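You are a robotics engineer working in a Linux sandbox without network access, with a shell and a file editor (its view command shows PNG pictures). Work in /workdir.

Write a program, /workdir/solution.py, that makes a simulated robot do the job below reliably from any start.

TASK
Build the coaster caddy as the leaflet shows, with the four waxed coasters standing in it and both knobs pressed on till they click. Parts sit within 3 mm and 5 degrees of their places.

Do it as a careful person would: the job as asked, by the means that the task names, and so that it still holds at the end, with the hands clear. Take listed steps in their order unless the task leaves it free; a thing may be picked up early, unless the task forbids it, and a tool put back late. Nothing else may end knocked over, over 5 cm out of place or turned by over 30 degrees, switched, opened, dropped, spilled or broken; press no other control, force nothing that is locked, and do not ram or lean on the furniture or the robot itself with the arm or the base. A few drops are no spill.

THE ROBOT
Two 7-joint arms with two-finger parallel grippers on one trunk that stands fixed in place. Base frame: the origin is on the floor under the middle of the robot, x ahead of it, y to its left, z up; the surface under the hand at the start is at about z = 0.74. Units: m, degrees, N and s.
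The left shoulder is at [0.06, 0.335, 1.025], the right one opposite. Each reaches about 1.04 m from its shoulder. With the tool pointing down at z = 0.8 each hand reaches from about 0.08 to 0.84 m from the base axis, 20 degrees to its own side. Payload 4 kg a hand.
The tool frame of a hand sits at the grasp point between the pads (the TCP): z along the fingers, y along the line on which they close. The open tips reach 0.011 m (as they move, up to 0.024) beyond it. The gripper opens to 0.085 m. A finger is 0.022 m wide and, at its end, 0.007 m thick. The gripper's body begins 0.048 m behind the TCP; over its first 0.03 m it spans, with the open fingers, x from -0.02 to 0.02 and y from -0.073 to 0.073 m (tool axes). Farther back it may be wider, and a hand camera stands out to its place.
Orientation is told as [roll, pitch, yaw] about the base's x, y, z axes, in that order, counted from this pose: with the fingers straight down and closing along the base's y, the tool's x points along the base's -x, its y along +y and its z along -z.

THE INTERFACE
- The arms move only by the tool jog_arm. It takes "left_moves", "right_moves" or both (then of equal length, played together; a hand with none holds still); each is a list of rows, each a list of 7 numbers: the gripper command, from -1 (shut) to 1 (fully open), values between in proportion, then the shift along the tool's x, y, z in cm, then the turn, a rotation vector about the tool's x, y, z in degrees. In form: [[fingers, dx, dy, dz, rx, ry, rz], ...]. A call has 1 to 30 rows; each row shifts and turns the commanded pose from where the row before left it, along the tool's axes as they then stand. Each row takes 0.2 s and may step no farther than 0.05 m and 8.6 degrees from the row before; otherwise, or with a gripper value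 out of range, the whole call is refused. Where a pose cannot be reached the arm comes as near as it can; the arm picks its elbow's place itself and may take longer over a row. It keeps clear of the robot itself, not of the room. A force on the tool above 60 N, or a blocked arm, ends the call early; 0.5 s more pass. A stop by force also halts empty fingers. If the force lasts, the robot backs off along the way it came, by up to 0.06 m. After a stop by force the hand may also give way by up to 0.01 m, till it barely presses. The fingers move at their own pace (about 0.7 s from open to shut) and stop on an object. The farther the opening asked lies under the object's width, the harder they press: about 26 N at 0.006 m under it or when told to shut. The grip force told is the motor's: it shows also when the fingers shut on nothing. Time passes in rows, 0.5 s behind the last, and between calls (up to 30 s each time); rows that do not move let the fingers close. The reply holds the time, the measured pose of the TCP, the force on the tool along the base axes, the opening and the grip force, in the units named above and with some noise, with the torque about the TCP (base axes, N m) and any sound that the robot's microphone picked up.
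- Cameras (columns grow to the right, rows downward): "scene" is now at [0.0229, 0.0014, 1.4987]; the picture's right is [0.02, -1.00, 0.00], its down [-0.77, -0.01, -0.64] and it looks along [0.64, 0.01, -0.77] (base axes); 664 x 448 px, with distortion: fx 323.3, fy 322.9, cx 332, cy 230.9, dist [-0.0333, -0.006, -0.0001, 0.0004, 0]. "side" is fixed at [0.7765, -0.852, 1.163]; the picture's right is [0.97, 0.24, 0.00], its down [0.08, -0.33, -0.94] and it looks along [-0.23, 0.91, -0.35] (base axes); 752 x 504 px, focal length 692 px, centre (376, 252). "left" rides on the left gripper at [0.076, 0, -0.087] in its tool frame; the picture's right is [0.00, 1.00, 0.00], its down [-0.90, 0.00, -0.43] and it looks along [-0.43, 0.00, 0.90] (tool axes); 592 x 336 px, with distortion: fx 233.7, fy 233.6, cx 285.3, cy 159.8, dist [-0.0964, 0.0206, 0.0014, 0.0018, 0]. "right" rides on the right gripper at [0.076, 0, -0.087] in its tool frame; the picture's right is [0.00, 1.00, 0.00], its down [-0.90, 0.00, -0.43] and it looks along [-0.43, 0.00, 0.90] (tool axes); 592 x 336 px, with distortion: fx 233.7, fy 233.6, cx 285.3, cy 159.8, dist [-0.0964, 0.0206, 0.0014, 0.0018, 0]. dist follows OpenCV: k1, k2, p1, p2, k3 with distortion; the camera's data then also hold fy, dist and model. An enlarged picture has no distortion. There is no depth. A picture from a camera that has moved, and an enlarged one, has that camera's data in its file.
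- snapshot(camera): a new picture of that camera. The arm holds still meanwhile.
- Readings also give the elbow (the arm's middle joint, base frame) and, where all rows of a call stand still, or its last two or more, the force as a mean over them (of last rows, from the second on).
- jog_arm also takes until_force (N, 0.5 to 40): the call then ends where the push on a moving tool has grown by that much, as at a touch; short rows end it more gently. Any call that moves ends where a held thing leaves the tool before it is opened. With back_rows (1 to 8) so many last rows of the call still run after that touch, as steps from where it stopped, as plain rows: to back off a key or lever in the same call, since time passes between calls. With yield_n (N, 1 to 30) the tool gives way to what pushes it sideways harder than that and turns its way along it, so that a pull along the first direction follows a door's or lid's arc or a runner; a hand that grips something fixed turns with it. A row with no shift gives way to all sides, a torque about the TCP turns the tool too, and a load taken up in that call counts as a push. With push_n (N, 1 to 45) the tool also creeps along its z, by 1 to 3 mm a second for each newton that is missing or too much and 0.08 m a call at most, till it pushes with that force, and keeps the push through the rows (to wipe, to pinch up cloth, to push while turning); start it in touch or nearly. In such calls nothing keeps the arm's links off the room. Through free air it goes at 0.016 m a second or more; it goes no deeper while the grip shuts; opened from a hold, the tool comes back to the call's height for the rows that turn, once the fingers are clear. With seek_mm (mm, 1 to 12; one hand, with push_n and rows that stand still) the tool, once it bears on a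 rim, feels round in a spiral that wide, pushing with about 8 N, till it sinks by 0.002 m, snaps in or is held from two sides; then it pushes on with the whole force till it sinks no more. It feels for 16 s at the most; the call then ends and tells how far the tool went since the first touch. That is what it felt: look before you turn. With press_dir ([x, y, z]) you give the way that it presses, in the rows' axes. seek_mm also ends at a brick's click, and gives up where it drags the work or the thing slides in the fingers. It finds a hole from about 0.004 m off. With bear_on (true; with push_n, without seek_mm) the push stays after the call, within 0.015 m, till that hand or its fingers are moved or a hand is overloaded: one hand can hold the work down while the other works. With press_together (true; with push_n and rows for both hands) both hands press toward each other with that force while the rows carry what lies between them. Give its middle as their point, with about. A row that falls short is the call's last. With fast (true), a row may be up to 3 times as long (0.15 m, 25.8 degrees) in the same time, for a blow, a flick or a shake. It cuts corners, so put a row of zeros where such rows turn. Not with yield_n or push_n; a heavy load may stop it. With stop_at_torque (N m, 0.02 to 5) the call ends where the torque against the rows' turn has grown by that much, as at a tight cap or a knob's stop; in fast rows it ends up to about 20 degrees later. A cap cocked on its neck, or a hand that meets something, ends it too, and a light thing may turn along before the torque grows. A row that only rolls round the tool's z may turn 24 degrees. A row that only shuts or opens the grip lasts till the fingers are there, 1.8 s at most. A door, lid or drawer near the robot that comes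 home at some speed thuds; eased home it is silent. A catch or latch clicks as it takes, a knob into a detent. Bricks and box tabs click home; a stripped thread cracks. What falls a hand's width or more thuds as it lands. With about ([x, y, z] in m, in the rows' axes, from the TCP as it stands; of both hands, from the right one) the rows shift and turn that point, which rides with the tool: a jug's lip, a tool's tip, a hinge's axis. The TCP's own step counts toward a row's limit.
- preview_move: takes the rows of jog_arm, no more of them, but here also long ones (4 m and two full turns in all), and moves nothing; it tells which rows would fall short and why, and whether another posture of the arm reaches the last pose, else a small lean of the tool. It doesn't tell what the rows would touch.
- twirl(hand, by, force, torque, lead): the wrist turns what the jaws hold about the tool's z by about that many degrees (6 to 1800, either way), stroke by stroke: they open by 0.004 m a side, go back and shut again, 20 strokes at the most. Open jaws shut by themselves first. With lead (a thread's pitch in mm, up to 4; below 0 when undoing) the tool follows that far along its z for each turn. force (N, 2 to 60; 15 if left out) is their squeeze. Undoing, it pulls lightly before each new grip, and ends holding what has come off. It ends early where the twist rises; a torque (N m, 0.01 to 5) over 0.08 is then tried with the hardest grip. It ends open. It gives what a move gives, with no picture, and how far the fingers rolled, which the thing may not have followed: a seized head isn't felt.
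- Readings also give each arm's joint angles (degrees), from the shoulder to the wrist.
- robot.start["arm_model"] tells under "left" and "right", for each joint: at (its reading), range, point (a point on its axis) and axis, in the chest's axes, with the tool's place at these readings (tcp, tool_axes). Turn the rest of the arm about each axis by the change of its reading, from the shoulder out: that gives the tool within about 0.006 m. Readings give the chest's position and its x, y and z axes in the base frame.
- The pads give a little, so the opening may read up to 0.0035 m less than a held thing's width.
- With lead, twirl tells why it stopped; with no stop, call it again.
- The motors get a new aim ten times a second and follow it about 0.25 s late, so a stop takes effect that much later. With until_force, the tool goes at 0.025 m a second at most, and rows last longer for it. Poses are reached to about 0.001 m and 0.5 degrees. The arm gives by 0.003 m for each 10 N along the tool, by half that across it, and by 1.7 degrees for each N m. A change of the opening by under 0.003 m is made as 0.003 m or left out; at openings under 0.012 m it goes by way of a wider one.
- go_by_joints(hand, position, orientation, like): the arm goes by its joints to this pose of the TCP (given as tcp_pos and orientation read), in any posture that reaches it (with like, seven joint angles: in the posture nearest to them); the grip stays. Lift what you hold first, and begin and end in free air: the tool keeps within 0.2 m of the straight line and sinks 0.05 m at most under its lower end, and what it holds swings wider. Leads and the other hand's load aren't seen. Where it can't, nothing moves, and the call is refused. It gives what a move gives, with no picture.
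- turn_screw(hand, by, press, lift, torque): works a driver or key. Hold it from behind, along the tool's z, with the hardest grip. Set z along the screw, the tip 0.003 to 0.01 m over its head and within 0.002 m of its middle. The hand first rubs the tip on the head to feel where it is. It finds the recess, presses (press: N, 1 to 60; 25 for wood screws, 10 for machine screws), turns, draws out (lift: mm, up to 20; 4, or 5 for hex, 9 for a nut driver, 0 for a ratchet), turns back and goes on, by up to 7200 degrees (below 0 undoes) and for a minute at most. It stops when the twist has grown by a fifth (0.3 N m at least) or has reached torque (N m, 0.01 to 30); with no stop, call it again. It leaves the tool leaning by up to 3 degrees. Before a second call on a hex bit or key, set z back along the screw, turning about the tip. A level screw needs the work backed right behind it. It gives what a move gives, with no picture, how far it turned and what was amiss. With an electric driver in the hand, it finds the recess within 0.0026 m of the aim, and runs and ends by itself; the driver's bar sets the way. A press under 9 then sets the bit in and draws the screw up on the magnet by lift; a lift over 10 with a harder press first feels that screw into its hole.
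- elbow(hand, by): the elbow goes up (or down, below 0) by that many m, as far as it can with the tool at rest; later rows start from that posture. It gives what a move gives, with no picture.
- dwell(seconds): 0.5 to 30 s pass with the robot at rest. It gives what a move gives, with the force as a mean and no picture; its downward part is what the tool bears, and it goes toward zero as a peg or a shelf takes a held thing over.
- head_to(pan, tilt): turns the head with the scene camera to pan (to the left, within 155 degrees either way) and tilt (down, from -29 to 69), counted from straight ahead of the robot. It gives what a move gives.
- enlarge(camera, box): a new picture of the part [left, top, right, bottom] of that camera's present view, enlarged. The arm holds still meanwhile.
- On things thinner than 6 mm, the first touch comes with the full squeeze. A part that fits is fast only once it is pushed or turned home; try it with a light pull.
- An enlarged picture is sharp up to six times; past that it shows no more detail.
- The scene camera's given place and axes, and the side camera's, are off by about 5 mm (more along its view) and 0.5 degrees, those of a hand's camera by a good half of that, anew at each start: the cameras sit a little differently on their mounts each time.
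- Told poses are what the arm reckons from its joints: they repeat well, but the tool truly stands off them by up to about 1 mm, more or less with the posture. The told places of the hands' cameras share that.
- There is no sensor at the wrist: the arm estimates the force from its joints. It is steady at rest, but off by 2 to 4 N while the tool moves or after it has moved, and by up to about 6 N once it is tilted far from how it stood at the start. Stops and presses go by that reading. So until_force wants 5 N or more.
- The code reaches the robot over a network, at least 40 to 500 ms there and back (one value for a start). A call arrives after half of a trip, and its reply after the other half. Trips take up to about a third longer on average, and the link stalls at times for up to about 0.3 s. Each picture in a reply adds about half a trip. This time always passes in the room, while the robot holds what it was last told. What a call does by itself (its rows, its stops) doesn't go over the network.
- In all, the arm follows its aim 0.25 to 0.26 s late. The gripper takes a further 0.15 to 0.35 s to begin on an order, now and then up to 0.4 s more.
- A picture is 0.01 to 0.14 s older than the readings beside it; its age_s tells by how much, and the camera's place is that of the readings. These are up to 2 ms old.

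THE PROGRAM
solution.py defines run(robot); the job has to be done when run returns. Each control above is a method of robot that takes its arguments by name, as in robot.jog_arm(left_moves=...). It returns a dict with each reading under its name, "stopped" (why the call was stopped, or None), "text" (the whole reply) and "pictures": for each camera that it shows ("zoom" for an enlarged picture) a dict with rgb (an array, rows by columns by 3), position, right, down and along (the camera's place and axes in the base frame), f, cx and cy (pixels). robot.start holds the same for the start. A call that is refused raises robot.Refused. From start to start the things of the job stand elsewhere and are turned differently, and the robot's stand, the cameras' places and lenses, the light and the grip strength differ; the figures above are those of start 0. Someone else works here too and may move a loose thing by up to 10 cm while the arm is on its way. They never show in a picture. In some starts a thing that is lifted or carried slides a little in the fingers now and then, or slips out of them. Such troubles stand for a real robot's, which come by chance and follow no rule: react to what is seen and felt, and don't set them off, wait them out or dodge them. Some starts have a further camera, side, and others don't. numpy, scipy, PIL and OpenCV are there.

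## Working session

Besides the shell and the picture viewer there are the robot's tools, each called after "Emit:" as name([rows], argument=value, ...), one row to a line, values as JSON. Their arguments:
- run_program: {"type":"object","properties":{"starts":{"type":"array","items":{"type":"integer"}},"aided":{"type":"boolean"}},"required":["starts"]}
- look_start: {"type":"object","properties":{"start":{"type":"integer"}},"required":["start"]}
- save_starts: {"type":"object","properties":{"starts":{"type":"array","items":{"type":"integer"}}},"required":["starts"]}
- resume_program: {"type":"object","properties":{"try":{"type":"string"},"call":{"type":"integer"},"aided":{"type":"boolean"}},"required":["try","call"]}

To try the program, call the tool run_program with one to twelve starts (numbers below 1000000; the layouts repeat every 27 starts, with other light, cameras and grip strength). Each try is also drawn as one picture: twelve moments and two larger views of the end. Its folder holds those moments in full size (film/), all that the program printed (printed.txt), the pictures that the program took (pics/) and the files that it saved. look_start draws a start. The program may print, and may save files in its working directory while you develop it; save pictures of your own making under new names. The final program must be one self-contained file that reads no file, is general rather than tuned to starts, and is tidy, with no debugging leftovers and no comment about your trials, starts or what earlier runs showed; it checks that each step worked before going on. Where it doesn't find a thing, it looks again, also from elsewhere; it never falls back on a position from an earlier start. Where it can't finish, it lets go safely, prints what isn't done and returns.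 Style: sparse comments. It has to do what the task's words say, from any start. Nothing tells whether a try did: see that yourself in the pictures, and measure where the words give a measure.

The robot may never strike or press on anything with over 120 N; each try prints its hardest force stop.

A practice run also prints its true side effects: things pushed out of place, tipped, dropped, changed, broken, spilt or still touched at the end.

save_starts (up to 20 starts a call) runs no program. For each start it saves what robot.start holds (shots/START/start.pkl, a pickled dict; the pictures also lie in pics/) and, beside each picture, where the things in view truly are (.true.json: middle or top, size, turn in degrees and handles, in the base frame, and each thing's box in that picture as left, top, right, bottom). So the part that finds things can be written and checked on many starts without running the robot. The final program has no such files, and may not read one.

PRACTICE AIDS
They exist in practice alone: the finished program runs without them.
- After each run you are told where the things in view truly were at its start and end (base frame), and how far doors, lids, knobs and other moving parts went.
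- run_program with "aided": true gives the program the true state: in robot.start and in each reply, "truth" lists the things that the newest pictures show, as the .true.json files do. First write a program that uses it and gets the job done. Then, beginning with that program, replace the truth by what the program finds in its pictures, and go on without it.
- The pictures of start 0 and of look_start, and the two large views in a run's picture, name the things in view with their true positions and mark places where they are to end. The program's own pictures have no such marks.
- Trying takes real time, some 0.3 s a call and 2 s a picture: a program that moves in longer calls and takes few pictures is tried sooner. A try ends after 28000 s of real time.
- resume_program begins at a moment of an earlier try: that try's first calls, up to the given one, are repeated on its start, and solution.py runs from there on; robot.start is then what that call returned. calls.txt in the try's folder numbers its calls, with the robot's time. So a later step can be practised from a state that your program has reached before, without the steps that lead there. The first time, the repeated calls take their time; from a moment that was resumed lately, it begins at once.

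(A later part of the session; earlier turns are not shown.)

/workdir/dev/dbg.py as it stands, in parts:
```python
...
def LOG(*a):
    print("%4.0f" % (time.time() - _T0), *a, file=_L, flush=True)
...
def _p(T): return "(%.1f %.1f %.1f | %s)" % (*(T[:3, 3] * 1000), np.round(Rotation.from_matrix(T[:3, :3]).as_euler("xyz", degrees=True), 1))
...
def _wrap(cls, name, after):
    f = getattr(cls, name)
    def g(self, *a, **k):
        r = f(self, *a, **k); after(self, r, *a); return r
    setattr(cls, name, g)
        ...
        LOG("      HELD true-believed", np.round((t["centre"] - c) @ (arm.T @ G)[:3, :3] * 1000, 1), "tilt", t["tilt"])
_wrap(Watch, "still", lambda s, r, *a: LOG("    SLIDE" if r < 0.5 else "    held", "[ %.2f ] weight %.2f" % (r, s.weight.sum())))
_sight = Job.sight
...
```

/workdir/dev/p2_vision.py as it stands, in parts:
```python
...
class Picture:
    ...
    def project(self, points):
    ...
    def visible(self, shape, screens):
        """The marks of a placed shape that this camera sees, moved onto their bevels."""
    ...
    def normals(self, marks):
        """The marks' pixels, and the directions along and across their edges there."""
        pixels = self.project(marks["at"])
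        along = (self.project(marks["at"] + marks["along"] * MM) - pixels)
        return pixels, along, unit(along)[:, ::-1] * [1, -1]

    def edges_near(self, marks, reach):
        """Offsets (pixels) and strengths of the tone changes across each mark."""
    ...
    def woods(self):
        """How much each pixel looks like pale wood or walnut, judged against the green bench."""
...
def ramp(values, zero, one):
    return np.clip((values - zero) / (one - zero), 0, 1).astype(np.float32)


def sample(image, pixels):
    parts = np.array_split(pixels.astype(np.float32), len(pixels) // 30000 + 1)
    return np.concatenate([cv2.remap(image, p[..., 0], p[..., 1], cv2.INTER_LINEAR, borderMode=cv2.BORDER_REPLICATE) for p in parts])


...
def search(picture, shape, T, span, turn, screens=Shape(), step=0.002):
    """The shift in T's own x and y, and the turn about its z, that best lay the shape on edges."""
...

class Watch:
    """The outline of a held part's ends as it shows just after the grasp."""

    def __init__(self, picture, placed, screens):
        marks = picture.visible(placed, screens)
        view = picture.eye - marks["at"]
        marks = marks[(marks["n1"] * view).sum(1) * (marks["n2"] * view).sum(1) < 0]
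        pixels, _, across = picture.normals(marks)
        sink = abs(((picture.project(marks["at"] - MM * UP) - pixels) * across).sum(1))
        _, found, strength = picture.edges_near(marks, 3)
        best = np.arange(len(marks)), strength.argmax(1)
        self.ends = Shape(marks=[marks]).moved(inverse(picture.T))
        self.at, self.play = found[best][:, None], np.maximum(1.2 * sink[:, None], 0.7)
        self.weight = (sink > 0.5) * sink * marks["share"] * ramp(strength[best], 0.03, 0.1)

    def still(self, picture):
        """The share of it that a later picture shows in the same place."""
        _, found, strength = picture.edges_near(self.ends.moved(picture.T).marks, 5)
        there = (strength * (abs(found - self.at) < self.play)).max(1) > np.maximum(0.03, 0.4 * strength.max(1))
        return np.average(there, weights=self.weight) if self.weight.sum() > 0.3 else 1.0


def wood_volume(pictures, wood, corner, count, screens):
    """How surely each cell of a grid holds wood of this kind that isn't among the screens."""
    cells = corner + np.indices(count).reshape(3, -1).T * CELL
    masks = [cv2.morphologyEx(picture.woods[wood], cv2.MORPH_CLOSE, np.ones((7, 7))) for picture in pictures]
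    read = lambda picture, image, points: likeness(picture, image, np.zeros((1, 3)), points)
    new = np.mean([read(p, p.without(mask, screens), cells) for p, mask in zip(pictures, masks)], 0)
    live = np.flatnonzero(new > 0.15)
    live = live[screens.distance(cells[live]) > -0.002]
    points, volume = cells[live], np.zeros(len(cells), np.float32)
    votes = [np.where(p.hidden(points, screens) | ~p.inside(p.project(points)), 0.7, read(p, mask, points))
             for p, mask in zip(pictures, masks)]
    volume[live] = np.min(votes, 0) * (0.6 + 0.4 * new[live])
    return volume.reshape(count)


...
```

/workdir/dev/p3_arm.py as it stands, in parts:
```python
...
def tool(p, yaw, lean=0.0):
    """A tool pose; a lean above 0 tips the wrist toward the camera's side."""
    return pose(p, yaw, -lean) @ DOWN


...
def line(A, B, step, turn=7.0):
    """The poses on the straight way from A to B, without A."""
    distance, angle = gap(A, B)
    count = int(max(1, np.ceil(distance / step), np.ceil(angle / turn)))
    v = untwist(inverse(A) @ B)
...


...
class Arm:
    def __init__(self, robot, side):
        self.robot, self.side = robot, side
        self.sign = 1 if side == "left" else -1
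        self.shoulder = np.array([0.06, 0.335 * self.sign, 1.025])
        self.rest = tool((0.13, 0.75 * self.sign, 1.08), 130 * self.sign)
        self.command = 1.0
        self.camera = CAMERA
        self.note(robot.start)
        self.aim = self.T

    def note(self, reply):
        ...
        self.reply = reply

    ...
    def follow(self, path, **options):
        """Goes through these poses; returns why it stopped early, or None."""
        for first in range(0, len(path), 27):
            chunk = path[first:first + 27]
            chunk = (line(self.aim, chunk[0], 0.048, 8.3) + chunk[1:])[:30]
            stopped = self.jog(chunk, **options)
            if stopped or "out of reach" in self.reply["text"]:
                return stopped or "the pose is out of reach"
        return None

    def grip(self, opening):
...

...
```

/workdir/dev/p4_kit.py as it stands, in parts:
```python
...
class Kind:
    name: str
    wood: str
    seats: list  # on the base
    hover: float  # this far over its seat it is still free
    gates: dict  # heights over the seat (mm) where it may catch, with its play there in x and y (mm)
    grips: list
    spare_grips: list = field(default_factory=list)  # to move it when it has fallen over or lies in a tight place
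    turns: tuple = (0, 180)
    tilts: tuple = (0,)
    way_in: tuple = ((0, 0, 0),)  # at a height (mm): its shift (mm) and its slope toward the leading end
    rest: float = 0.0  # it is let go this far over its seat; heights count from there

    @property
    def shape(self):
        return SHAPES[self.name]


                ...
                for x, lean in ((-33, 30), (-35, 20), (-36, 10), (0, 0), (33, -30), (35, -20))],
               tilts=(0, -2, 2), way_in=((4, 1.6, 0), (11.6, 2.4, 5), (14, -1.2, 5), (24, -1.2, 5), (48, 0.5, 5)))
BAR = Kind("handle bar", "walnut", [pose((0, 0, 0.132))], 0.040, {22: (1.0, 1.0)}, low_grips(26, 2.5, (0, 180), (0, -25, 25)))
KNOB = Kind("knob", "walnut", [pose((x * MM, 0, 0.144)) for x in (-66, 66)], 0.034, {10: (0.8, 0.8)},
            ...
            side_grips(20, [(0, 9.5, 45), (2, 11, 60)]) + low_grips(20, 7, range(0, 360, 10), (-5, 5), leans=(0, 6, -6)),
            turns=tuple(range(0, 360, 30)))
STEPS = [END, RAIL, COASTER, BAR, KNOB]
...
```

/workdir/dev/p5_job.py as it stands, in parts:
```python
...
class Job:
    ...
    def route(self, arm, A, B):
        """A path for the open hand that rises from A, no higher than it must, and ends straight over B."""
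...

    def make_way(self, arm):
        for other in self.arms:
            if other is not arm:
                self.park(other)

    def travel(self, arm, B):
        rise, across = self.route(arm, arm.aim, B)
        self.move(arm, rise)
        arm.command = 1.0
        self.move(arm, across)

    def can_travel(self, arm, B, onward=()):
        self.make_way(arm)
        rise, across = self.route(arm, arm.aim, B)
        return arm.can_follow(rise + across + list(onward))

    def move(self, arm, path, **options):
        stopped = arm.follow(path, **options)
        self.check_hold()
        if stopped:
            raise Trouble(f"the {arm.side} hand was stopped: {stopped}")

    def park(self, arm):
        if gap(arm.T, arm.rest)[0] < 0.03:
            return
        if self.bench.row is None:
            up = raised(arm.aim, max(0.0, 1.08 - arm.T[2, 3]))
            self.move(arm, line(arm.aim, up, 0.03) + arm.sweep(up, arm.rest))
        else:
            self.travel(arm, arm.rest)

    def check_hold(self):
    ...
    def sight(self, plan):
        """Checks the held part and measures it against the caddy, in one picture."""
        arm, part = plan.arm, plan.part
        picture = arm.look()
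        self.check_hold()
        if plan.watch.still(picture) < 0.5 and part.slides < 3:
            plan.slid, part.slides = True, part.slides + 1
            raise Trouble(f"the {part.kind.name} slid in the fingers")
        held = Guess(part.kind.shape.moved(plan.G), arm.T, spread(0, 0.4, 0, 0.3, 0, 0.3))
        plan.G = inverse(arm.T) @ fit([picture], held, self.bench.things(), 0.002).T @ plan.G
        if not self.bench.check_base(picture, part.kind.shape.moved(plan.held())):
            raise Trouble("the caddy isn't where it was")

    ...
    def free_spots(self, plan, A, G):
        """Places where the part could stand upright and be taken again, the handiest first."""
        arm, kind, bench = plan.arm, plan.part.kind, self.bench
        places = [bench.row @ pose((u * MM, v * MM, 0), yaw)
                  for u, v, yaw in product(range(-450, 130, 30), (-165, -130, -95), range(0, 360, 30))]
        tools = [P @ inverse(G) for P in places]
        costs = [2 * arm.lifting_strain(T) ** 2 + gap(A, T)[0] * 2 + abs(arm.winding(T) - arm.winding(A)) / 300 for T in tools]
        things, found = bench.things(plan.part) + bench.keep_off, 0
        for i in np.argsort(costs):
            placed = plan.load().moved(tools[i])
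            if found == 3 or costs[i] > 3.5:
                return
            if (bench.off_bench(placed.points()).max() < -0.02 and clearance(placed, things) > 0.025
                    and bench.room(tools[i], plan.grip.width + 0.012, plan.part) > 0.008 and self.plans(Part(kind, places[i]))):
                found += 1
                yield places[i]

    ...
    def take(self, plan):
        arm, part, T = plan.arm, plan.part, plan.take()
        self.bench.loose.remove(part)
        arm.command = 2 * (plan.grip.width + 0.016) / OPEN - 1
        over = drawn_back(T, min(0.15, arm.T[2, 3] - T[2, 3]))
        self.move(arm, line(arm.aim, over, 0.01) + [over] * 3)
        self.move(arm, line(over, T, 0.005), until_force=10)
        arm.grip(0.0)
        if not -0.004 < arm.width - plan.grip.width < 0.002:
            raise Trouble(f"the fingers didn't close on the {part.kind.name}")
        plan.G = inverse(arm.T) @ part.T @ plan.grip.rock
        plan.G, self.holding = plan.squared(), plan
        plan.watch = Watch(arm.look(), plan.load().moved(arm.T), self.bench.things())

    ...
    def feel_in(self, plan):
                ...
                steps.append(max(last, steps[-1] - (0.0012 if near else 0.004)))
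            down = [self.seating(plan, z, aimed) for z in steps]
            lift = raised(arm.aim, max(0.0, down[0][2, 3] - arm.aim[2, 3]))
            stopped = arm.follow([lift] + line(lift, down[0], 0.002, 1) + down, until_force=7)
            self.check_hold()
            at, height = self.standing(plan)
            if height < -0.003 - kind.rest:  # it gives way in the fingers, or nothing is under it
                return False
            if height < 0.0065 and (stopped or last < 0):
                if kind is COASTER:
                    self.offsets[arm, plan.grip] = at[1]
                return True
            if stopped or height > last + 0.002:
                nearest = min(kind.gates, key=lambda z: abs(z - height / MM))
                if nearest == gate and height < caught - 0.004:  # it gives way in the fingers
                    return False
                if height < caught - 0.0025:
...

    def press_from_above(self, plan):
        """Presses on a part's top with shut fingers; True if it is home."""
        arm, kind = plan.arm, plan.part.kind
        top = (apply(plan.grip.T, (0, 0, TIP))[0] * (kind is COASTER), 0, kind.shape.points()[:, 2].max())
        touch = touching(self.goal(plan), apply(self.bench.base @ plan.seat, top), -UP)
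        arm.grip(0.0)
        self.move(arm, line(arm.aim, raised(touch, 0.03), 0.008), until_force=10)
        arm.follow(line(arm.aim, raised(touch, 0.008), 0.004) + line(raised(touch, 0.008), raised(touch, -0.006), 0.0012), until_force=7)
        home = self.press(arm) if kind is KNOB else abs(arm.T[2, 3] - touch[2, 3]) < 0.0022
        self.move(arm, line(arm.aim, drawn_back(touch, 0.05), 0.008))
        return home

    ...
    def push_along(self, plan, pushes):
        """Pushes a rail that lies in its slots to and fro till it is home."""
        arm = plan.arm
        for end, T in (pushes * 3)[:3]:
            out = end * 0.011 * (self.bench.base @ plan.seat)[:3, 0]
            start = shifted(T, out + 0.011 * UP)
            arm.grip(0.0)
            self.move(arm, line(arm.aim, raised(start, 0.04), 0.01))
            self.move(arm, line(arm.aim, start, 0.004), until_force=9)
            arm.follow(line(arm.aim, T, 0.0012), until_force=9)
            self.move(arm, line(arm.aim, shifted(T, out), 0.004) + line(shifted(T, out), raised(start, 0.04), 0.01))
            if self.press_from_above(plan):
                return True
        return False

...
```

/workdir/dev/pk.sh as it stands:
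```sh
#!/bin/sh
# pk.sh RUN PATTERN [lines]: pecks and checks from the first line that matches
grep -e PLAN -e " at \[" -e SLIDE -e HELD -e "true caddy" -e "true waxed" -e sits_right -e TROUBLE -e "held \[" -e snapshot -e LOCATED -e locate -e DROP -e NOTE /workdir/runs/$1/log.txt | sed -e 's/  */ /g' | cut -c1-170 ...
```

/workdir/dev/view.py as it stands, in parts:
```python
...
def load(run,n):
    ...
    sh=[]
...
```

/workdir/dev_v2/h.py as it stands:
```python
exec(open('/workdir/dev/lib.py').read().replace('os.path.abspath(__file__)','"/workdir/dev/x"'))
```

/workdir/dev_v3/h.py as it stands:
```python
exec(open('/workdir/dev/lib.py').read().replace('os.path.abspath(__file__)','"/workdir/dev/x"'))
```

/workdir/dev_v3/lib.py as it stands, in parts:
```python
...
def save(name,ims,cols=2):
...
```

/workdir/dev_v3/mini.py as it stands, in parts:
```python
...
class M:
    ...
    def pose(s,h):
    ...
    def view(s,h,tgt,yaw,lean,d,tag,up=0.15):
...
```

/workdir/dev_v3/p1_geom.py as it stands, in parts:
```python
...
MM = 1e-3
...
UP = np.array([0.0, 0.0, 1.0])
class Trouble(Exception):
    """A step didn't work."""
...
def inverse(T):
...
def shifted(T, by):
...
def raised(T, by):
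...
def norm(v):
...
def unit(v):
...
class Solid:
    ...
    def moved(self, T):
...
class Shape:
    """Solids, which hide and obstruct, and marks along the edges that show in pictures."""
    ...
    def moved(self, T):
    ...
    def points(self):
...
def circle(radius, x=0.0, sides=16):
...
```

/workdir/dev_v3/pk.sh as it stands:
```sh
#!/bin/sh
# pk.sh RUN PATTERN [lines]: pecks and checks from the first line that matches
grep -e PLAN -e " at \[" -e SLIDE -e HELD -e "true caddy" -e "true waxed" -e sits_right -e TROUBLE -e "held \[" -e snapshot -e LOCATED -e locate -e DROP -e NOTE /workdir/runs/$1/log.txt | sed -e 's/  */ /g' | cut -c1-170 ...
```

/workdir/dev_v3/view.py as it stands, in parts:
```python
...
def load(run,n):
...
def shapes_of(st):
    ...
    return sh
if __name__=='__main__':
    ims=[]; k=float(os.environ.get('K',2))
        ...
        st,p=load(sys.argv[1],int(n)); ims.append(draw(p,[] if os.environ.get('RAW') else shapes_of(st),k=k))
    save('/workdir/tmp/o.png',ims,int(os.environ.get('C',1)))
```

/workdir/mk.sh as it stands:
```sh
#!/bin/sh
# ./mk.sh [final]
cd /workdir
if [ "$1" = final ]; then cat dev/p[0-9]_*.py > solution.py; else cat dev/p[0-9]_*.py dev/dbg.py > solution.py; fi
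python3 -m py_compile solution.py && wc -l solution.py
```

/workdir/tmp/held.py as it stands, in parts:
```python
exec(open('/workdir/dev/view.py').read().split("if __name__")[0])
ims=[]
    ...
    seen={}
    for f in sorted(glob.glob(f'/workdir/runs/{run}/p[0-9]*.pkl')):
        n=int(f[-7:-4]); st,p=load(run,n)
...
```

```bash
cd /workdir && grep -B6 -m1 "TROUBLE.*out of reach" runs/025_start58/log.txt | cut -c1-420; echo; grep -B4 -m1 "TROUBLE.*out of reach" runs/025_start57/log.txt | cut -c1-420; echo; grep -B4 -m1 "TROUBLE.*out of reach" runs/025_start11/log.txt | cut -c1-420;  echo; grep -B4 -m1 "TROUBLE.*out of reach" runs/025_start2/log.txt | cut -c1-420; echo; dev/pk.sh 025_start2 "PLAN rail" 26 | cut -c1-200
```

```text
 344     fit check_base sup 0.87 m 0.65 n 464 chg [ 2.51 -1.11 -0.42  0.03  0.08  0.16] (538.6 -22.1 759.6 | [0.  0.1 0.2])
 349   locate score 0.31 match 0.55 n 458 (483.5 -27.3 775.9 | [  1.8   0.2 -83.5])
 349 LOCATED rail False loose [] fitted 2
 349       truth [([0.483, -0.027, 0.787], -84.0, 0), ([0.417, 0.179, 0.751], -90.0, 0)]
 352   #249 t428 l 1  [0.4529, 0.1554, 0.9075] [0.3, -30.0, -60.1] F [-1.3, -0.1, -3.2] w 0.0853 J [-121  -46  -94  124  -80   79  -57]  
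 355   #250 t432 l 25  [0.2908, 0.5553, 1.0141] [10.9, 2.8, -164.3] F [-0.2, 1.4, -1.1] w 0.0853 J [-175  -30  -89  104  -36   88   79]  left hand out of reach, approached as far as the arm can: row 16 (row 16: joint 1 at its end (1 is at the shoulder); short by 0.02 m and 4.0 degrees)
 355 TROUBLE the left hand was stopped: the pose is out of reach

 354 LOCATED coaster False loose [] fitted 4
 354       truth [([0.535, 0.299, 0.792], 0.0, 90), ([0.535, 0.253, 0.792], 0.0, 90), ([0.535, 0.207, 0.792], 0.0, 90), ([0.606, 0.082, 0.787], -25.0, 90), ([0.754, -0.008, 0.873], -90.0, 0)]
 356   #203 t433 l 1  [0.4978, 0.1796, 0.989] [0.0, -30.1, -60.2] F [1.1, -0.5, 1.5] w 0.0852 J [-125  -43  -88  109  -73   89  -67]  
 358   #204 t438 l 25  [0.2812, 0.5646, 1.0478] [9.9, 3.5, -168.8] F [0.2, -1.0, -0.2] w 0.0852 J [-175  -28  -86  100  -33   93   82]  left hand out of reach, approached as far as the arm can: row 17 (row 17: joint 1 at its end (1 is at the shoulder); short by 0.028 m and 7.0 degrees)
 358 TROUBLE the left hand was stopped: the pose is out of reach

 291 LOCATED rail False loose [] fitted 3
 291       truth [([0.479, 0.055, 0.787], -90.0, 0), ([0.588, 0.055, 0.787], -90.0, 0)]
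 292   #195 t358 l 1  [0.5891, 0.0521, 0.9605] [0.1, -0.1, -120.2] F [-0.6, 0.1, -0.2] w 0.0848 J [-129  -59 -103   56  -57   97  -56]  
 296   #196 t364 l 25  [0.2219, 0.6169, 1.0561] [-0.2, -0.1, 151.2] F [-0.3, -2.0, -0.3] w 0.0848 J [-175  -24  -86  100  -24   83  122]  left hand out of reach, approached as far as the arm can: row 21 (row 21: joint 1 at its end (1 is at the shoulder); short by 0.028 m and 4.0 degrees)
 296 TROUBLE the left hand was stopped: the pose is out of reach

 332   #219 preview right hand would fall short: row 2, 4 (row 2: joint 4, 7 at its end (1 is at the shoulder); short by 0.01 m and 0.0 degrees; another posture of the arm reaches 
 333   #220 preview every row is in reach
 333   #221 t430 r 2  [0.8498, -0.2887, 0.9193] [-0.1, -15.3, -0.1] F [0.5, 0.8, -0.9] w 0.0851 J [  3  75 -44   1  45  89 176]  
 334   #222 t431 r 27  [0.85, -0.289, 0.9197] [0.0, -15.4, -0.1] F [0.7, 0.8, 0.2] w 0.0851 J [  3  75 -44   1  45  89 176]  right hand out of reach, approached as far as the arm can: row 1 (row 1: joint 4, 7 at its end (1 is at the shoulder); short by 0.005 m and 7.0 degrees)
 334 TROUBLE the right hand was stopped: the pose is out of reach

 85 PLAN rail right cost 0.32 part (483.2 -5.8 740.0 | [ 0. 0. 125.4]) grip (0.0 0.0 29.0 | [ 0. 0. 180.]) rock 0 seat (0.0 55.0 16.0 | [0. 0. 0.]) 0
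 89 #53 snapshot right
 99 #59 snapshot right
 100 NOTE pushes [(1, '(541.3 70.7 808.9 | [ -0. -12. -49.1])'), (-1, '(668.6 -76.2 808.9 | [ 0. 12. -49.1])')]
 109 #63 snapshot right
 109 held [ 1.00 ] weight 2.03
 109 HELD true-believed [-0.5 -0.1 -0. ] tilt 0
[0.26 0.75] h 15.3 [-0.02 -0.33] h 0.2 
 136 NOTE touch False
 137 #77 snapshot right
 137 true caddy base [-49.4 -6.2 -10. ] yaw -3.9 tilt 0
 137 true caddy end piece [ 16.2 -11.5 71. ] yaw 176.1 tilt 0
 137 true caddy rail [-46.2 47.9 27. ] yaw 176.1 tilt 0
 152 NOTE touch False
 153 #87 snapshot right
 153 true caddy base [-63. -14.3 -10. ] yaw -4.9 tilt 0
 153 true caddy end piece [ 1.9 -20.3 71. ] yaw 175.1 tilt 0
 153 true caddy rail [-59.2 40.6 27. ] yaw 175.1 tilt 0
 165 NOTE touch False
 166 #97 snapshot right
 166 true caddy base [-63. -14.3 -10. ] yaw -4.9 tilt 0
 166 true caddy end piece [ 1.9 -20.3 71. ] yaw 175.1 tilt 0
 166 true caddy rail [-59.2 40.6 27. ] yaw 175.1 tilt 0
 166 TROUBLE the rail doesn't sit right
 170 #102 snapshot right
 176 #108 snapshot right
```

```bash
cd /workdir && cat > tmp/js.py <<'E'
import glob,re,numpy as np,sys
for d in sorted(glob.glob('runs/022_*')+glob.glob('runs/025_*')):
    out=[]
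    for side in 'lr':
        J=[];rest=[]
        for l in open(d+'/log.txt'):
            m=re.search(r't\d+ %s \d+ .*?\[([-\d\., e]+)\].* J \[([^\]]*)\]'%side,l)
            if m:
                J.append(np.array(m.group(2).split(),int)); p=np.array(m.group(1).split(','),float)
                if abs(p[1])>0.7: rest.append(J[-1])
        J=np.array(J); out.append('%s J1 %d..%d J2 %d..%d J3 %d..%d rest %s'%(side,J[:,0].min(),J[:,0].max(),J[:,1].min(),J[:,1].max(),J[:,2].min(),J[:,2].max(),rest[-1] if rest else ''))
    print(d[5:],' | '.join(out))
E
python3 tmp/js.py
```

```text
022_start55 l J1 -70..-70 J2 16..16 J3 16..16 rest [-70  16  16  82  -4  83 135] | r J1 -68..57 J2 13..59 J3 -37..18 rest [-68  16  18  82  -5  83 136]
022_start57 l J1 -104..-18 J2 19..28 J3 -48..-32 rest [-104   19  -33   81   10   83  121] | r J1 -84..55 J2 16..63 J3 -48..47 rest [-48  19  47  83 -13  84 145]
022_start58 l J1 -60..57 J2 11..51 J3 -15..59 rest [-41  22  59  83 -18  86 150] | r J1 -82..50 J2 15..58 J3 -45..17 rest [-68  15  17  82  -4  83 135]
022_start59 l J1 -56..62 J2 8..66 J3 -37..39 rest [-56  17  34  82 -10  84 140] | r J1 -124..35 J2 21..64 J3 -82..-39 rest [-123   32  -73   80   30   90  102]
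022_start60 l J1 -113..36 J2 16..57 J3 -54..19 rest [-67  16  19  82  -5  83 136] | r J1 -75..55 J2 16..60 J3 -42..21 rest [-69  16  15  82  -4  83 134]
022_start61 l J1 -63..-63 J2 16..16 J3 25..25 rest [-63  16  25  82  -7  83 137] | r J1 -118..43 J2 14..60 J3 -72..17 rest [-68  16  17  82  -4  83 135]
022_start62 l J1 -53..63 J2 4..55 J3 -23..42 rest [-51  18  42  83 -12  84 143] | r J1 -51..61 J2 8..58 J3 -16..69 rest [-51  18  41  83 -12  84 142]
022_start63 l J1 -69..-69 J2 16..16 J3 16..16 rest [-69  16  16  82  -5  83 135] | r J1 -115..40 J2 22..55 J3 -67..-16 rest [-115   22  -51   81   17   85  114]
022_start64 l J1 -69..-69 J2 16..16 J3 16..16 rest [-69  16  16  82  -4  83 135] | r J1 -66..58 J2 16..62 J3 -36..20 rest [-66  16  20  82  -6  83 136]
022_start65 l J1 -86..45 J2 15..60 J3 -36..34 rest [-56  17  34  82  -9  83 140] | r J1 -52..77 J2 14..59 J3 -20..72 rest [-48  18  46  83 -13  84 144]
022_start66 l J1 -117..-117 J2 24..24 J3 -56..-56 rest [-117   24  -56   80   20   86  112] | r J1 -75..51 J2 7..54 J3 -60..8 rest [-75  16   8  82  -2  82 133]
022_start67 l J1 -62..-62 J2 16..16 J3 26..26 rest [-62  16  26  82  -7  83 138] | r J1 -104..51 J2 11..56 J3 -68..8 rest [-75  15   8  82  -2  83 132]
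025_start11 l J1 -176..-90 J2 -79..18 J3 -126..-26 rest [-99  18 -26  81   8  83 124] | r J1 -80..57 J2 14..57 J3 -44..44 rest [-56  17  35  83 -10  83 140]
025_start19 l J1 -80..175 J2 -60..63 J3 -38..144 rest [ 58 -60  62  83  60 118  74] | r J1 -124..43 J2 16..70 J3 -99..21 rest [-68  16  17  82  -5  83 135]
025_start2 l J1 -67..-67 J2 16..16 J3 18..18 rest [-67  16  18  82  -5  83 136] | r J1 -125..37 J2 15..77 J3 -117..37 rest [-125   46  -96   80   46  101   87]
025_start3 l J1 -110..51 J2 16..66 J3 -51..27 rest [-61  16  27  82  -7  83 138] | r J1 -73..58 J2 16..60 J3 -43..45 rest [-50  18  45  83 -13  84 144]
025_start55 l J1 -70..-70 J2 16..16 J3 15..15 rest [-70  16  15  82  -4  83 135] | r J1 -68..68 J2 7..59 J3 -39..45 rest [-65  16  22  82  -6  84 136]
025_start57 l J1 -176..-79 J2 -58..19 J3 -121..-32 rest [-104   18  -32   81   10   83  121] | r J1 -84..55 J2 8..61 J3 -50..46 rest [-48  19  46  83 -14  85 145]
025_start58 l J1 -176..41 J2 -58..49 J3 -126..28 rest [-83  16  -3  82   1  83 130] | r J1 -82..49 J2 10..53 J3 -45..53 rest [-66  16  20  82  -5  83 136]
025_start62 l J1 -53..-49 J2 13..18 J3 38..39 rest [-53  18  39  83 -11  84 142] | r J1 -44..52 J2 3..25 J3 1..71 rest [-40  22  61  83 -19  86 150]
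025_start63 l J1 -78..59 J2 11..76 J3 -64..39 rest [-78  16   4  82  -1  82 132] | r J1 -114..45 J2 14..61 J3 -68..25 rest [-63  16  25  83  -7  82 137]
025_start65 l J1 -176..-85 J2 -79..16 J3 -128..-6 rest [-85  16  -6  82   1  83 130] | r J1 -52..66 J2 15..54 J3 -12..70 rest [-39  22  62  83 -20  87 151]
025_start66 l J1 -117..58 J2 12..61 J3 -72..30 rest [-60  16  30  82  -8  83 139] | r J1 -75..52 J2 6..59 J3 -50..27 rest [-61  16  27  82  -7  83 138]
025_start8 l J1 -44..68 J2 16..54 J3 -9..60 rest [-44  20  54  82 -16  86 147] | r J1 -125..44 J2 -2..53 J3 -97..20 rest [-73  16  11  82  -3  83 134]
```

```bash
cd /workdir && cat > tmp/w.py <<'E'
exec(open('/workdir/dev/view.py').read().split("if __name__")[0])
ims=[]
for run,ns in (('025_start63',(158,188,63)),('025_start8',(62,))):
    allp=sorted(int(f[-7:-4]) for f in glob.glob(f'/workdir/runs/{run}/p[0-9]*.pkl'))
    for n in ns:
        r=n
        while load(run,allp[allp.index(r)-1])[0]['held']: r=allp[allp.index(r)-1]
        st,p=load(run,r); sh=shapes_of(st); w=Watch(p,sh[2],sh[0]+sh[1])
        for k in (r,n):
            st,p=load(run,k); m=w.ends.moved(p.T).marks
            _,found,strength=p.edges_near(m,5)
            there=(strength*(abs(found-w.at)<w.play)).max(1)>np.maximum(0.03,0.4*strength.max(1))
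            im=cv2.resize(np.ascontiguousarray(p.data['rgb']),None,fx=2.4,fy=2.4,interpolation=cv2.INTER_CUBIC)
            for u,wt,t in zip(p.project(m['at']),w.weight,there):
                if wt>0.01: cv2.circle(im,tuple(int(v) for v in (u+.5)*2.4),2,(0,255,255) if t else (255,0,255),-1)
            print(run,k,[(round(float(u[1])),round(float(wt),2),bool(t)) for u,wt,t in zip(p.project(m['at']),w.weight,there) if wt>0.01])
            im=im[150:800,590:790].copy(); cv2.putText(im,'%d'%k,(4,20),0,0.7,(255,255,0),2); ims.append(im)
save('/workdir/tmp/o.png',ims,8)
E
python3 tmp/w.py
```

```text
025_start63 154 [(274, 0.73, True), (274, 0.73, True), (274, 0.73, True), (273, 0.6, True)]
025_start63 158 [(274, 0.73, True), (274, 0.73, False), (274, 0.73, True), (273, 0.6, True)]
025_start63 184 [(272, 0.73, True), (272, 0.73, True), (272, 0.73, True), (271, 0.95, True)]
025_start63 188 [(272, 0.73, False), (272, 0.73, True), (272, 0.73, True), (271, 0.95, False)]
025_start63 58 [(312, 0.98, True), (312, 0.98, True)]
025_start63 63 [(312, 0.98, False), (312, 0.98, True)]
025_start8 59 [(312, 1.01, True), (312, 1.01, True)]
025_start8 62 [(312, 1.01, False), (312, 1.01, True)]
```

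View /workdir/tmp/o.png

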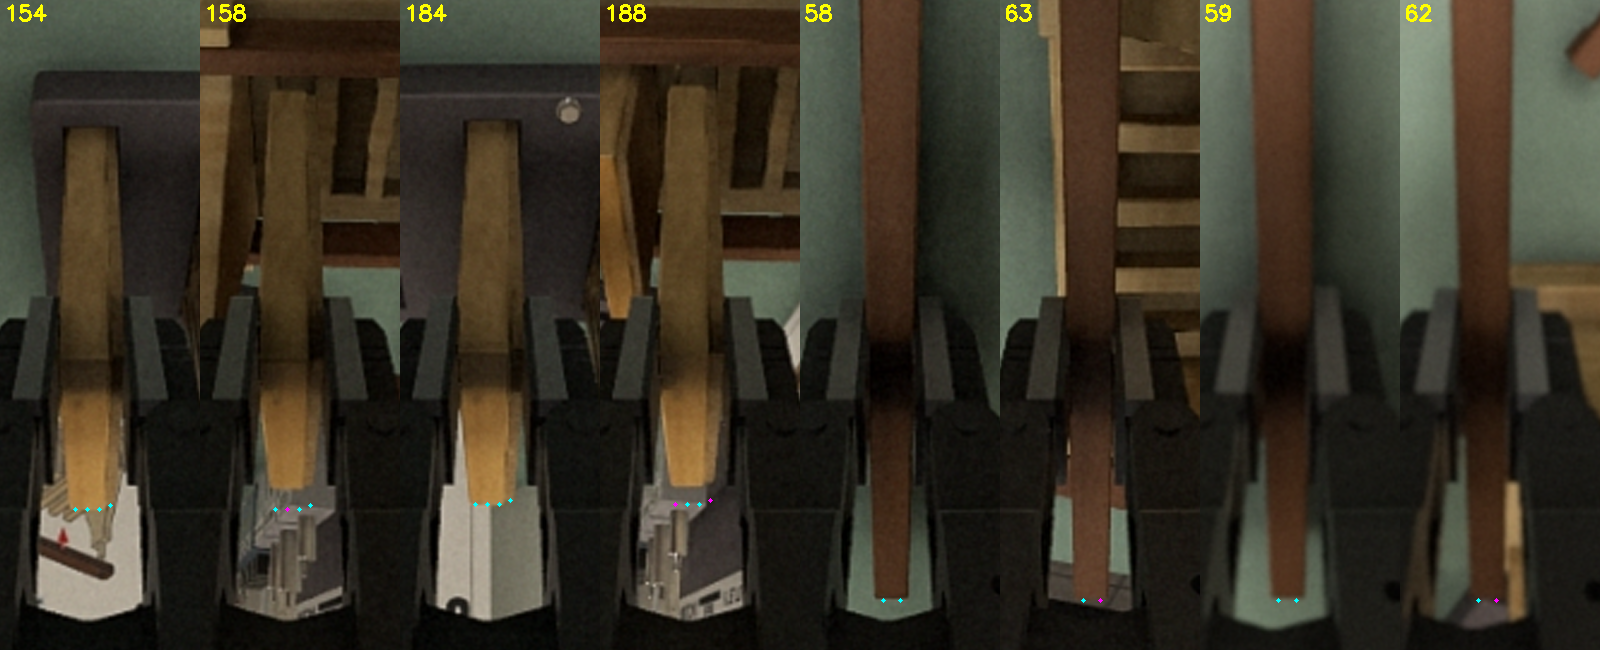

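```bash
cd /workdir && cat > tmp/w2.py <<'E'
exec(open('/workdir/dev/view.py').read().split("if __name__")[0])
import re
rows=[]
for d in sorted(glob.glob('/workdir/runs/025_*')):
    run=d.split('/')[-1]; ref=None; log=open(d+'/log.txt').read()
    for f in sorted(glob.glob(d+'/p[0-9]*.pkl'),key=lambda f:int(f.split('/p')[-1][:-4])):
        n=int(f.split('/p')[-1][:-4]); st,p=load(run,n)
        if not st['held']: ref=None; continue
        if ref is None: sh=shapes_of(st); ref=Watch(p,sh[2],sh[0]+sh[1]); p0=p; continue
        m=re.search(r'#%d snapshot.*?HELD true-believed \[([^\]]*)\]'%n,log,re.S); tr=np.array(m.group(1).split(),float)
        k=ref.weight>0.01; out=[]
        for q in (p0,p):
            mk=ref.ends.moved(q.T).marks[k]; px,_,ac=q.normals(mk)
            inward=np.sign(((q.project(mk['at']-(mk['n1']+mk['n2'])*1e-4)-px)*ac).sum(1))[:,None]*ac
            pts=px+ac*ref.at[k]+inward*3
            out.append((sample(q.tones,pts[None])[0],sample(q.woods['pale']+q.woods['walnut'],pts[None])[0]))
        _,found,strength=p.edges_near(mk,5); e=(strength*(abs(found-ref.at[k])<ref.play[k])).max(1)
        w=ref.weight[k]; av=lambda v:np.average(v,weights=w,axis=0)
        rows.append((st['held'][1],run[4:],n,tr,av(norm((out[0][0]-out[1][0])[:,1:])),av(out[0][1]),av(out[1][1]),av(e>0.03),av(e>0.06)))
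for kind in ('end piece','rail','coaster','handle bar','knob'):
    R=[r for r in rows if r[0]==kind]; print(kind,len(R),'dchroma pct',np.percentile([r[4] for r in R],[50,80,90]))
    for r in R:
        if r[4]>0.2 or r[6]<0.6 or r[7]<0.9 or (r[3][2]<-1.9 and r[1]!='start62'): print('   ',r[1],r[2],r[3],'dch %.2f wood %.2f %.2f edge %.2f %.2f'%r[4:])
E
python3 tmp/w2.py
```

```text
end piece 51 dchroma pct [0.06 0.08 0.12]
    start2 41 [-0.6 -0.5 -1. ] dch 0.03 wood 1.02 1.06 edge 0.82 0.82
    start3 40 [ 0.9 -0.8 -1.2] dch 0.22 wood 0.64 1.00 edge 1.00 1.00
    start57 40 [-0.   0.4 -1.1] dch 0.23 wood 0.56 0.66 edge 0.89 0.89
    start62 22 [ 1.5  0.3 -3.5] dch 0.27 wood 0.47 0.00 edge 0.00 0.00
    start62 41 [11.4  0.3  6.3] dch 0.57 wood 1.00 0.00 edge 0.00 0.00
    start62 168 [ 2.9  0.1 13.4] dch 0.06 wood 1.00 1.00 edge 0.81 0.66
    start62 290 [ 1.7 -0.2  7.3] dch 0.08 wood 1.00 0.98 edge 0.86 0.76
    start62 312 [ 2.5  0.6 13.1] dch 0.06 wood 1.00 1.00 edge 0.76 0.64
    start63 41 [ 0.5 -0.4 -1.3] dch 0.21 wood 0.76 1.00 edge 1.00 1.00
    start66 41 [-0.9  0.7 -1.2] dch 0.05 wood 0.58 0.35 edge 1.00 1.00
    start8 20 [ 0.1 -0.3 -1.1] dch 0.07 wood 0.96 1.03 edge 0.89 0.89
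    start8 41 [ 0.9  0.2 -1.4] dch 0.10 wood 0.47 0.78 edge 0.77 0.77
rail 26 dchroma pct [0.05 0.15 0.3 ]
    start57 62 [ 0.9 -1.3 -1.1] dch 0.24 wood 1.00 0.92 edge 1.00 1.00
    start57 110 [-0.7 -0.7 -2. ] dch 0.15 wood 1.01 0.87 edge 0.60 0.36
    start57 131 [-0.  -0.4 -2. ] dch 0.36 wood 1.00 0.41 edge 0.00 0.00
    start65 160 [ 0.8  0.2 -2.3] dch 0.38 wood 1.00 0.13 edge 0.04 0.04
    start65 181 [ 0.5  0.7 -2.8] dch 0.50 wood 1.00 0.00 edge 0.00 0.00
    start8 62 [-0.2 -0.3 -0.3] dch 0.04 wood 1.01 1.00 edge 0.50 0.50
    start8 125 [ 0.3 -0.1 -1.8] dch 0.18 wood 1.00 1.09 edge 0.50 0.50
coaster 23 dchroma pct [0.03 0.06 0.09]
    start3 139 [-0.1 -0.2 -0.6] dch 0.03 wood 1.01 1.04 edge 0.77 0.77
    start3 143 [-0.4  0.3 -0.1] dch 0.05 wood 1.01 1.03 edge 0.77 0.77
    start55 197 [-0.2  0.1  0.2] dch 0.02 wood 0.21 0.98 edge 0.77 0.77
    start55 222 [ 0.1  0.  -0.1] dch 0.02 wood 0.37 1.01 edge 0.75 0.75
    start63 158 [-2.9 -0.4 -4.2] dch 0.59 wood 1.00 0.00 edge 0.74 0.48
    start63 188 [-3.2  0.5 -3.2] dch 0.56 wood 1.00 0.00 edge 0.47 0.47
    start66 214 [ 0.3  0.  -0. ] dch 0.04 wood 1.00 1.00 edge 0.77 0.77
handle bar 5 dchroma pct [0.03 0.07 0.15]
    start63 292 [-0.1  0.3 -3.6] dch 0.23 wood 1.00 0.69 edge 0.27 0.27
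    start66 243 [ 0.1 -0.2 -0.2] dch 0.03 wood 1.00 1.00 edge 0.72 0.72
knob 9 dchroma pct [0.09 0.11 0.11]
    start63 396 [0.6 0.9 2.9] dch 0.10 wood 1.03 1.02 edge 0.36 0.27
    start63 416 [0.3 0.7 0.3] dch 0.11 wood 0.99 0.98 edge 0.76 0.76
```

```bash
cd /workdir && cat > dev/ed.py <<'E'
def sub(p,a,b):
    s=open(p).read(); assert s.count(a)>=1,(p,a); open(p,'w').write(s.replace(a,b))
def between(p,a,b,new):
    s=open(p).read(); i=s.index(a); j=s.index(b,i); open(p,'w').write(s[:i]+new+s[j:])
G,V,A,K,J,D=['/workdir/dev/'+n+'.py' for n in ('p1_geom','p2_vision','p3_arm','p4_kit','p5_job','dbg')]
E
python3 - <<'E'
exec(open('/workdir/dev/ed.py').read())
between(V,'class Watch:','def wood_volume','''class Watch:
    """The outline of a held part's ends as it shows just after the grasp."""

    def __init__(self, picture, placed, screens):
        marks = picture.visible(placed, screens)
        view = picture.eye - marks["at"]
        marks = marks[(marks["n1"] * view).sum(1) * (marks["n2"] * view).sum(1) < 0]
        pixels, _, across = picture.normals(marks)
        sink = ((picture.project(marks["at"] - MM * UP) - pixels) * across).sum(1)
        inward = ((picture.project(marks["at"] - MM * (marks["n1"] + marks["n2"])) - pixels) * across).sum(1)
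        _, found, strength = picture.edges_near(marks, 3)
        best = np.arange(len(marks)), strength.argmax(1)
        self.ends = Shape(marks=[marks]).moved(inverse(picture.T))
        self.at, self.sink, self.inward = found[best], sink, np.sign(inward)
        self.weight = (sink * self.inward > 0.5) * abs(sink) * marks["share"] * ramp(strength[best], 0.03, 0.1)

    def slid(self, picture, allowed):
        """Whether a later picture shows that they have sunk by more than the allowed mm."""
        if self.weight.sum() < 0.3:
            return False
        marks = self.ends.moved(picture.T).marks
        across, found, strength = picture.edges_near(marks, 14)
        sunk = (found - self.at[:, None]) / np.where(self.weight > 0, self.sink, 1)[:, None]
        edge_there = (strength * ((sunk > -1.5) & (sunk < allowed))).max(1) > 0.03
        within = picture.project(marks["at"]) + across * (self.at + allowed * self.sink + 2 * self.inward)[:, None]
        wood_there = sample(picture.woods["pale"] + picture.woods["walnut"], within[None])[0]
        return min(np.average(there, weights=self.weight) for there in (edge_there, wood_there)) < 0.25


''')
sub(K,'''    rest: float = 0.0  # it is let go this far over its seat; heights count from there
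''','''    rest: float = 0.0  # it is let go this far over its seat; heights count from there
    slide: float = 6.0  # it still goes in after sliding this far in the fingers (mm)
''')
sub(K,'''(24, -1.2, 5), (48, 0.5, 5)))''','''(24, -1.2, 5), (48, 0.5, 5)), slide=2.0)''')
sub(K,'''turns=tuple(range(0, 360, 30)))''','''turns=tuple(range(0, 360, 30)), slide=3.5)''')
sub(J,'''plan.watch.still(picture) < 0.5 and part.slides < 3''','''part.slides < 3 and plan.watch.slid(picture, part.kind.slide)''')
sub(J,'''            if height < 0.0065 and (stopped or last < 0):''','''            if height < (4 + kind.slide) * MM and (stopped or last < 0):''')
sub(J,'''        places = [bench.row @ pose((u * MM, v * MM, 0), yaw)''','''        places = [bench.row @ pose((u * MM, v * MM, -kind.shape.points()[:, 2].min()), yaw)''')
between(J,'    def make_way','    def can_travel','''    def make_way(self, arm):
        for other in self.arms:
            if other is not arm:
                self.park(other)
        self.untangle(arm)

    def untangle(self, arm):
        """Brings an arm that has wound up back to its usual posture, high over the bench."""
        if arm.tangled():
            arm.follow([shifted(arm.aim, 0.04 * unit(UP + unit(arm.shoulder - arm.aim[:3, 3])))])
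            for path in self.route(arm, arm.aim, arm.home):
                arm.follow(path)
            if arm.T[2, 3] < 1.04:
                raise Trouble(f"the {arm.side} arm is stuck")
            arm.go_home()

    def travel(self, arm, B, command=1.0):
        rise, across = self.route(arm, arm.aim, B)
        self.move(arm, rise)
        arm.command = command
        self.move(arm, across)

''')
sub(J,'''        else:
            self.travel(arm, arm.rest)''','''        else:
            self.untangle(arm)
            self.travel(arm, arm.rest)''')
sub(J,'''        arm.grip(0.0)
        self.move(arm, line(arm.aim, raised(touch, 0.03), 0.008), until_force=10)
        arm.follow(line(arm.aim, raised(touch, 0.008), 0.004) + line''','''        self.reach_in(arm, raised(touch, 0.008))
        arm.follow(line''')
sub(J,'''arm.follow(line(raised(touch, 0.008), raised(touch, -0.006), 0.0012), until_force=7)''','''arm.follow(line(arm.aim, raised(touch, -0.006), 0.0012), until_force=7)''')
sub(J,'''            start = shifted(T, out + 0.011 * UP)
            arm.grip(0.0)
            self.move(arm, line(arm.aim, raised(start, 0.04), 0.01))
            self.move(arm, line(arm.aim, start, 0.004), until_force=9)
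''','''            start = shifted(T, out + 0.011 * UP)
            self.reach_in(arm, start)
''')
sub(J,'''    def press_from_above''','''    def reach_in(self, arm, T):
        """Brings the shut fingers down to T."""
        if norm(T[:2, 3] - arm.aim[:2, 3]) > 0.02:
            self.travel(arm, T, -1.0)
        arm.grip(0.0)
        self.move(arm, line(arm.aim, raised(T, arm.aim[2, 3] - T[2, 3]), 0.008) + line(raised(T, arm.aim[2, 3] - T[2, 3]), raised(T, 0.025), 0.012))
        self.move(arm, line(arm.aim, T, 0.004), until_force=10)

    def press_from_above''')
sub(A,'''        self.command = 1.0
        self.camera''','''        self.home = tool((0.35, 0.25 * self.sign, 1.15), 150 * self.sign)
        self.command, self.stuck = 1.0, False
        self.camera''')
sub(A,'''            if stopped or "out of reach" in self.reply["text"]:
                return stopped or "the pose is out of reach"
        return None
''','''            self.stuck = "out of reach" in self.reply["text"]
            if stopped or self.stuck:
                return stopped or "the pose is out of reach"
        return None

    def tangled(self):
        return self.stuck or self.joints[1] < -12 or abs(self.joints[2]) > 90

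    def go_home(self):
        self.note(self.robot.go_by_joints(hand=self.side, position=self.home[:3, 3].tolist(), orientation=[0, 0, 150 * self.sign],
                                          like=[16, 14, 0, 85, 0, 80, 14]))
        self.aim, self.stuck = self.T, False
''')
sub(D,'''_wrap(Watch, "still", lambda s, r, *a: LOG("    SLIDE" if r < 0.5 else "    held", "[ %.2f ] weight %.2f" % (r, s.weight.sum())))''','''_wrap(Watch, "slid", lambda s, r, *a: LOG("    SLIDE" if r else "    held", "[ %d ] weight %.2f" % (not r, s.weight.sum())))
_wrap(Arm, "go_home", lambda s, r, *a: LOG("NOTE home", s.side, s.joints, s.reply["stopped"], _p(s.T)))''')
E
./mk.sh; cat > tmp/w3.py <<'E'
exec(open('/workdir/dev/view.py').read().split("if __name__")[0])
import re
KK={k.name:k for k in STEPS}
for d in sorted(glob.glob('/workdir/runs/%s_*'%sys.argv[1])):
    run=d.split('/')[-1]; ref=None; log=open(d+'/log.txt').read()
    for f in sorted(glob.glob(d+'/p[0-9]*.pkl'),key=lambda f:int(f.split('/p')[-1][:-4])):
        n=int(f.split('/p')[-1][:-4]); st,p=load(run,n)
        if not st['held']: ref=None; continue
        if ref is None: sh=shapes_of(st); ref=Watch(p,sh[2],sh[0]+sh[1]); continue
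        m=re.search(r'#%d snapshot.*?HELD true-believed \[([^\]]*)\]'%n,log,re.S); tr=np.array(m.group(1).split(),float)
        k=KK[st['held'][1]]; r=ref.slid(p,k.slide)
        if r or (tr[2]<-1.9) or ref.weight.sum()<1: print(run,n,k.name,tr,r,round(ref.weight.sum(),2))
E
python3 tmp/w3.py 025
```

```text
1969 solution.py
025_start57 110 rail [-0.7 -0.7 -2. ] False 3.85
025_start57 131 rail [-0.  -0.4 -2. ] False 2.06
025_start62 22 end piece [ 1.5  0.3 -3.5] False 6.55
025_start63 158 coaster [-2.9 -0.4 -4.2] True 2.8
025_start63 188 coaster [-3.2  0.5 -3.2] True 3.15
025_start63 292 handle bar [-0.1  0.3 -3.6] False 11.07
025_start65 160 rail [ 0.8  0.2 -2.3] False 1.99
025_start65 181 rail [ 0.5  0.7 -2.8] False 1.98
```

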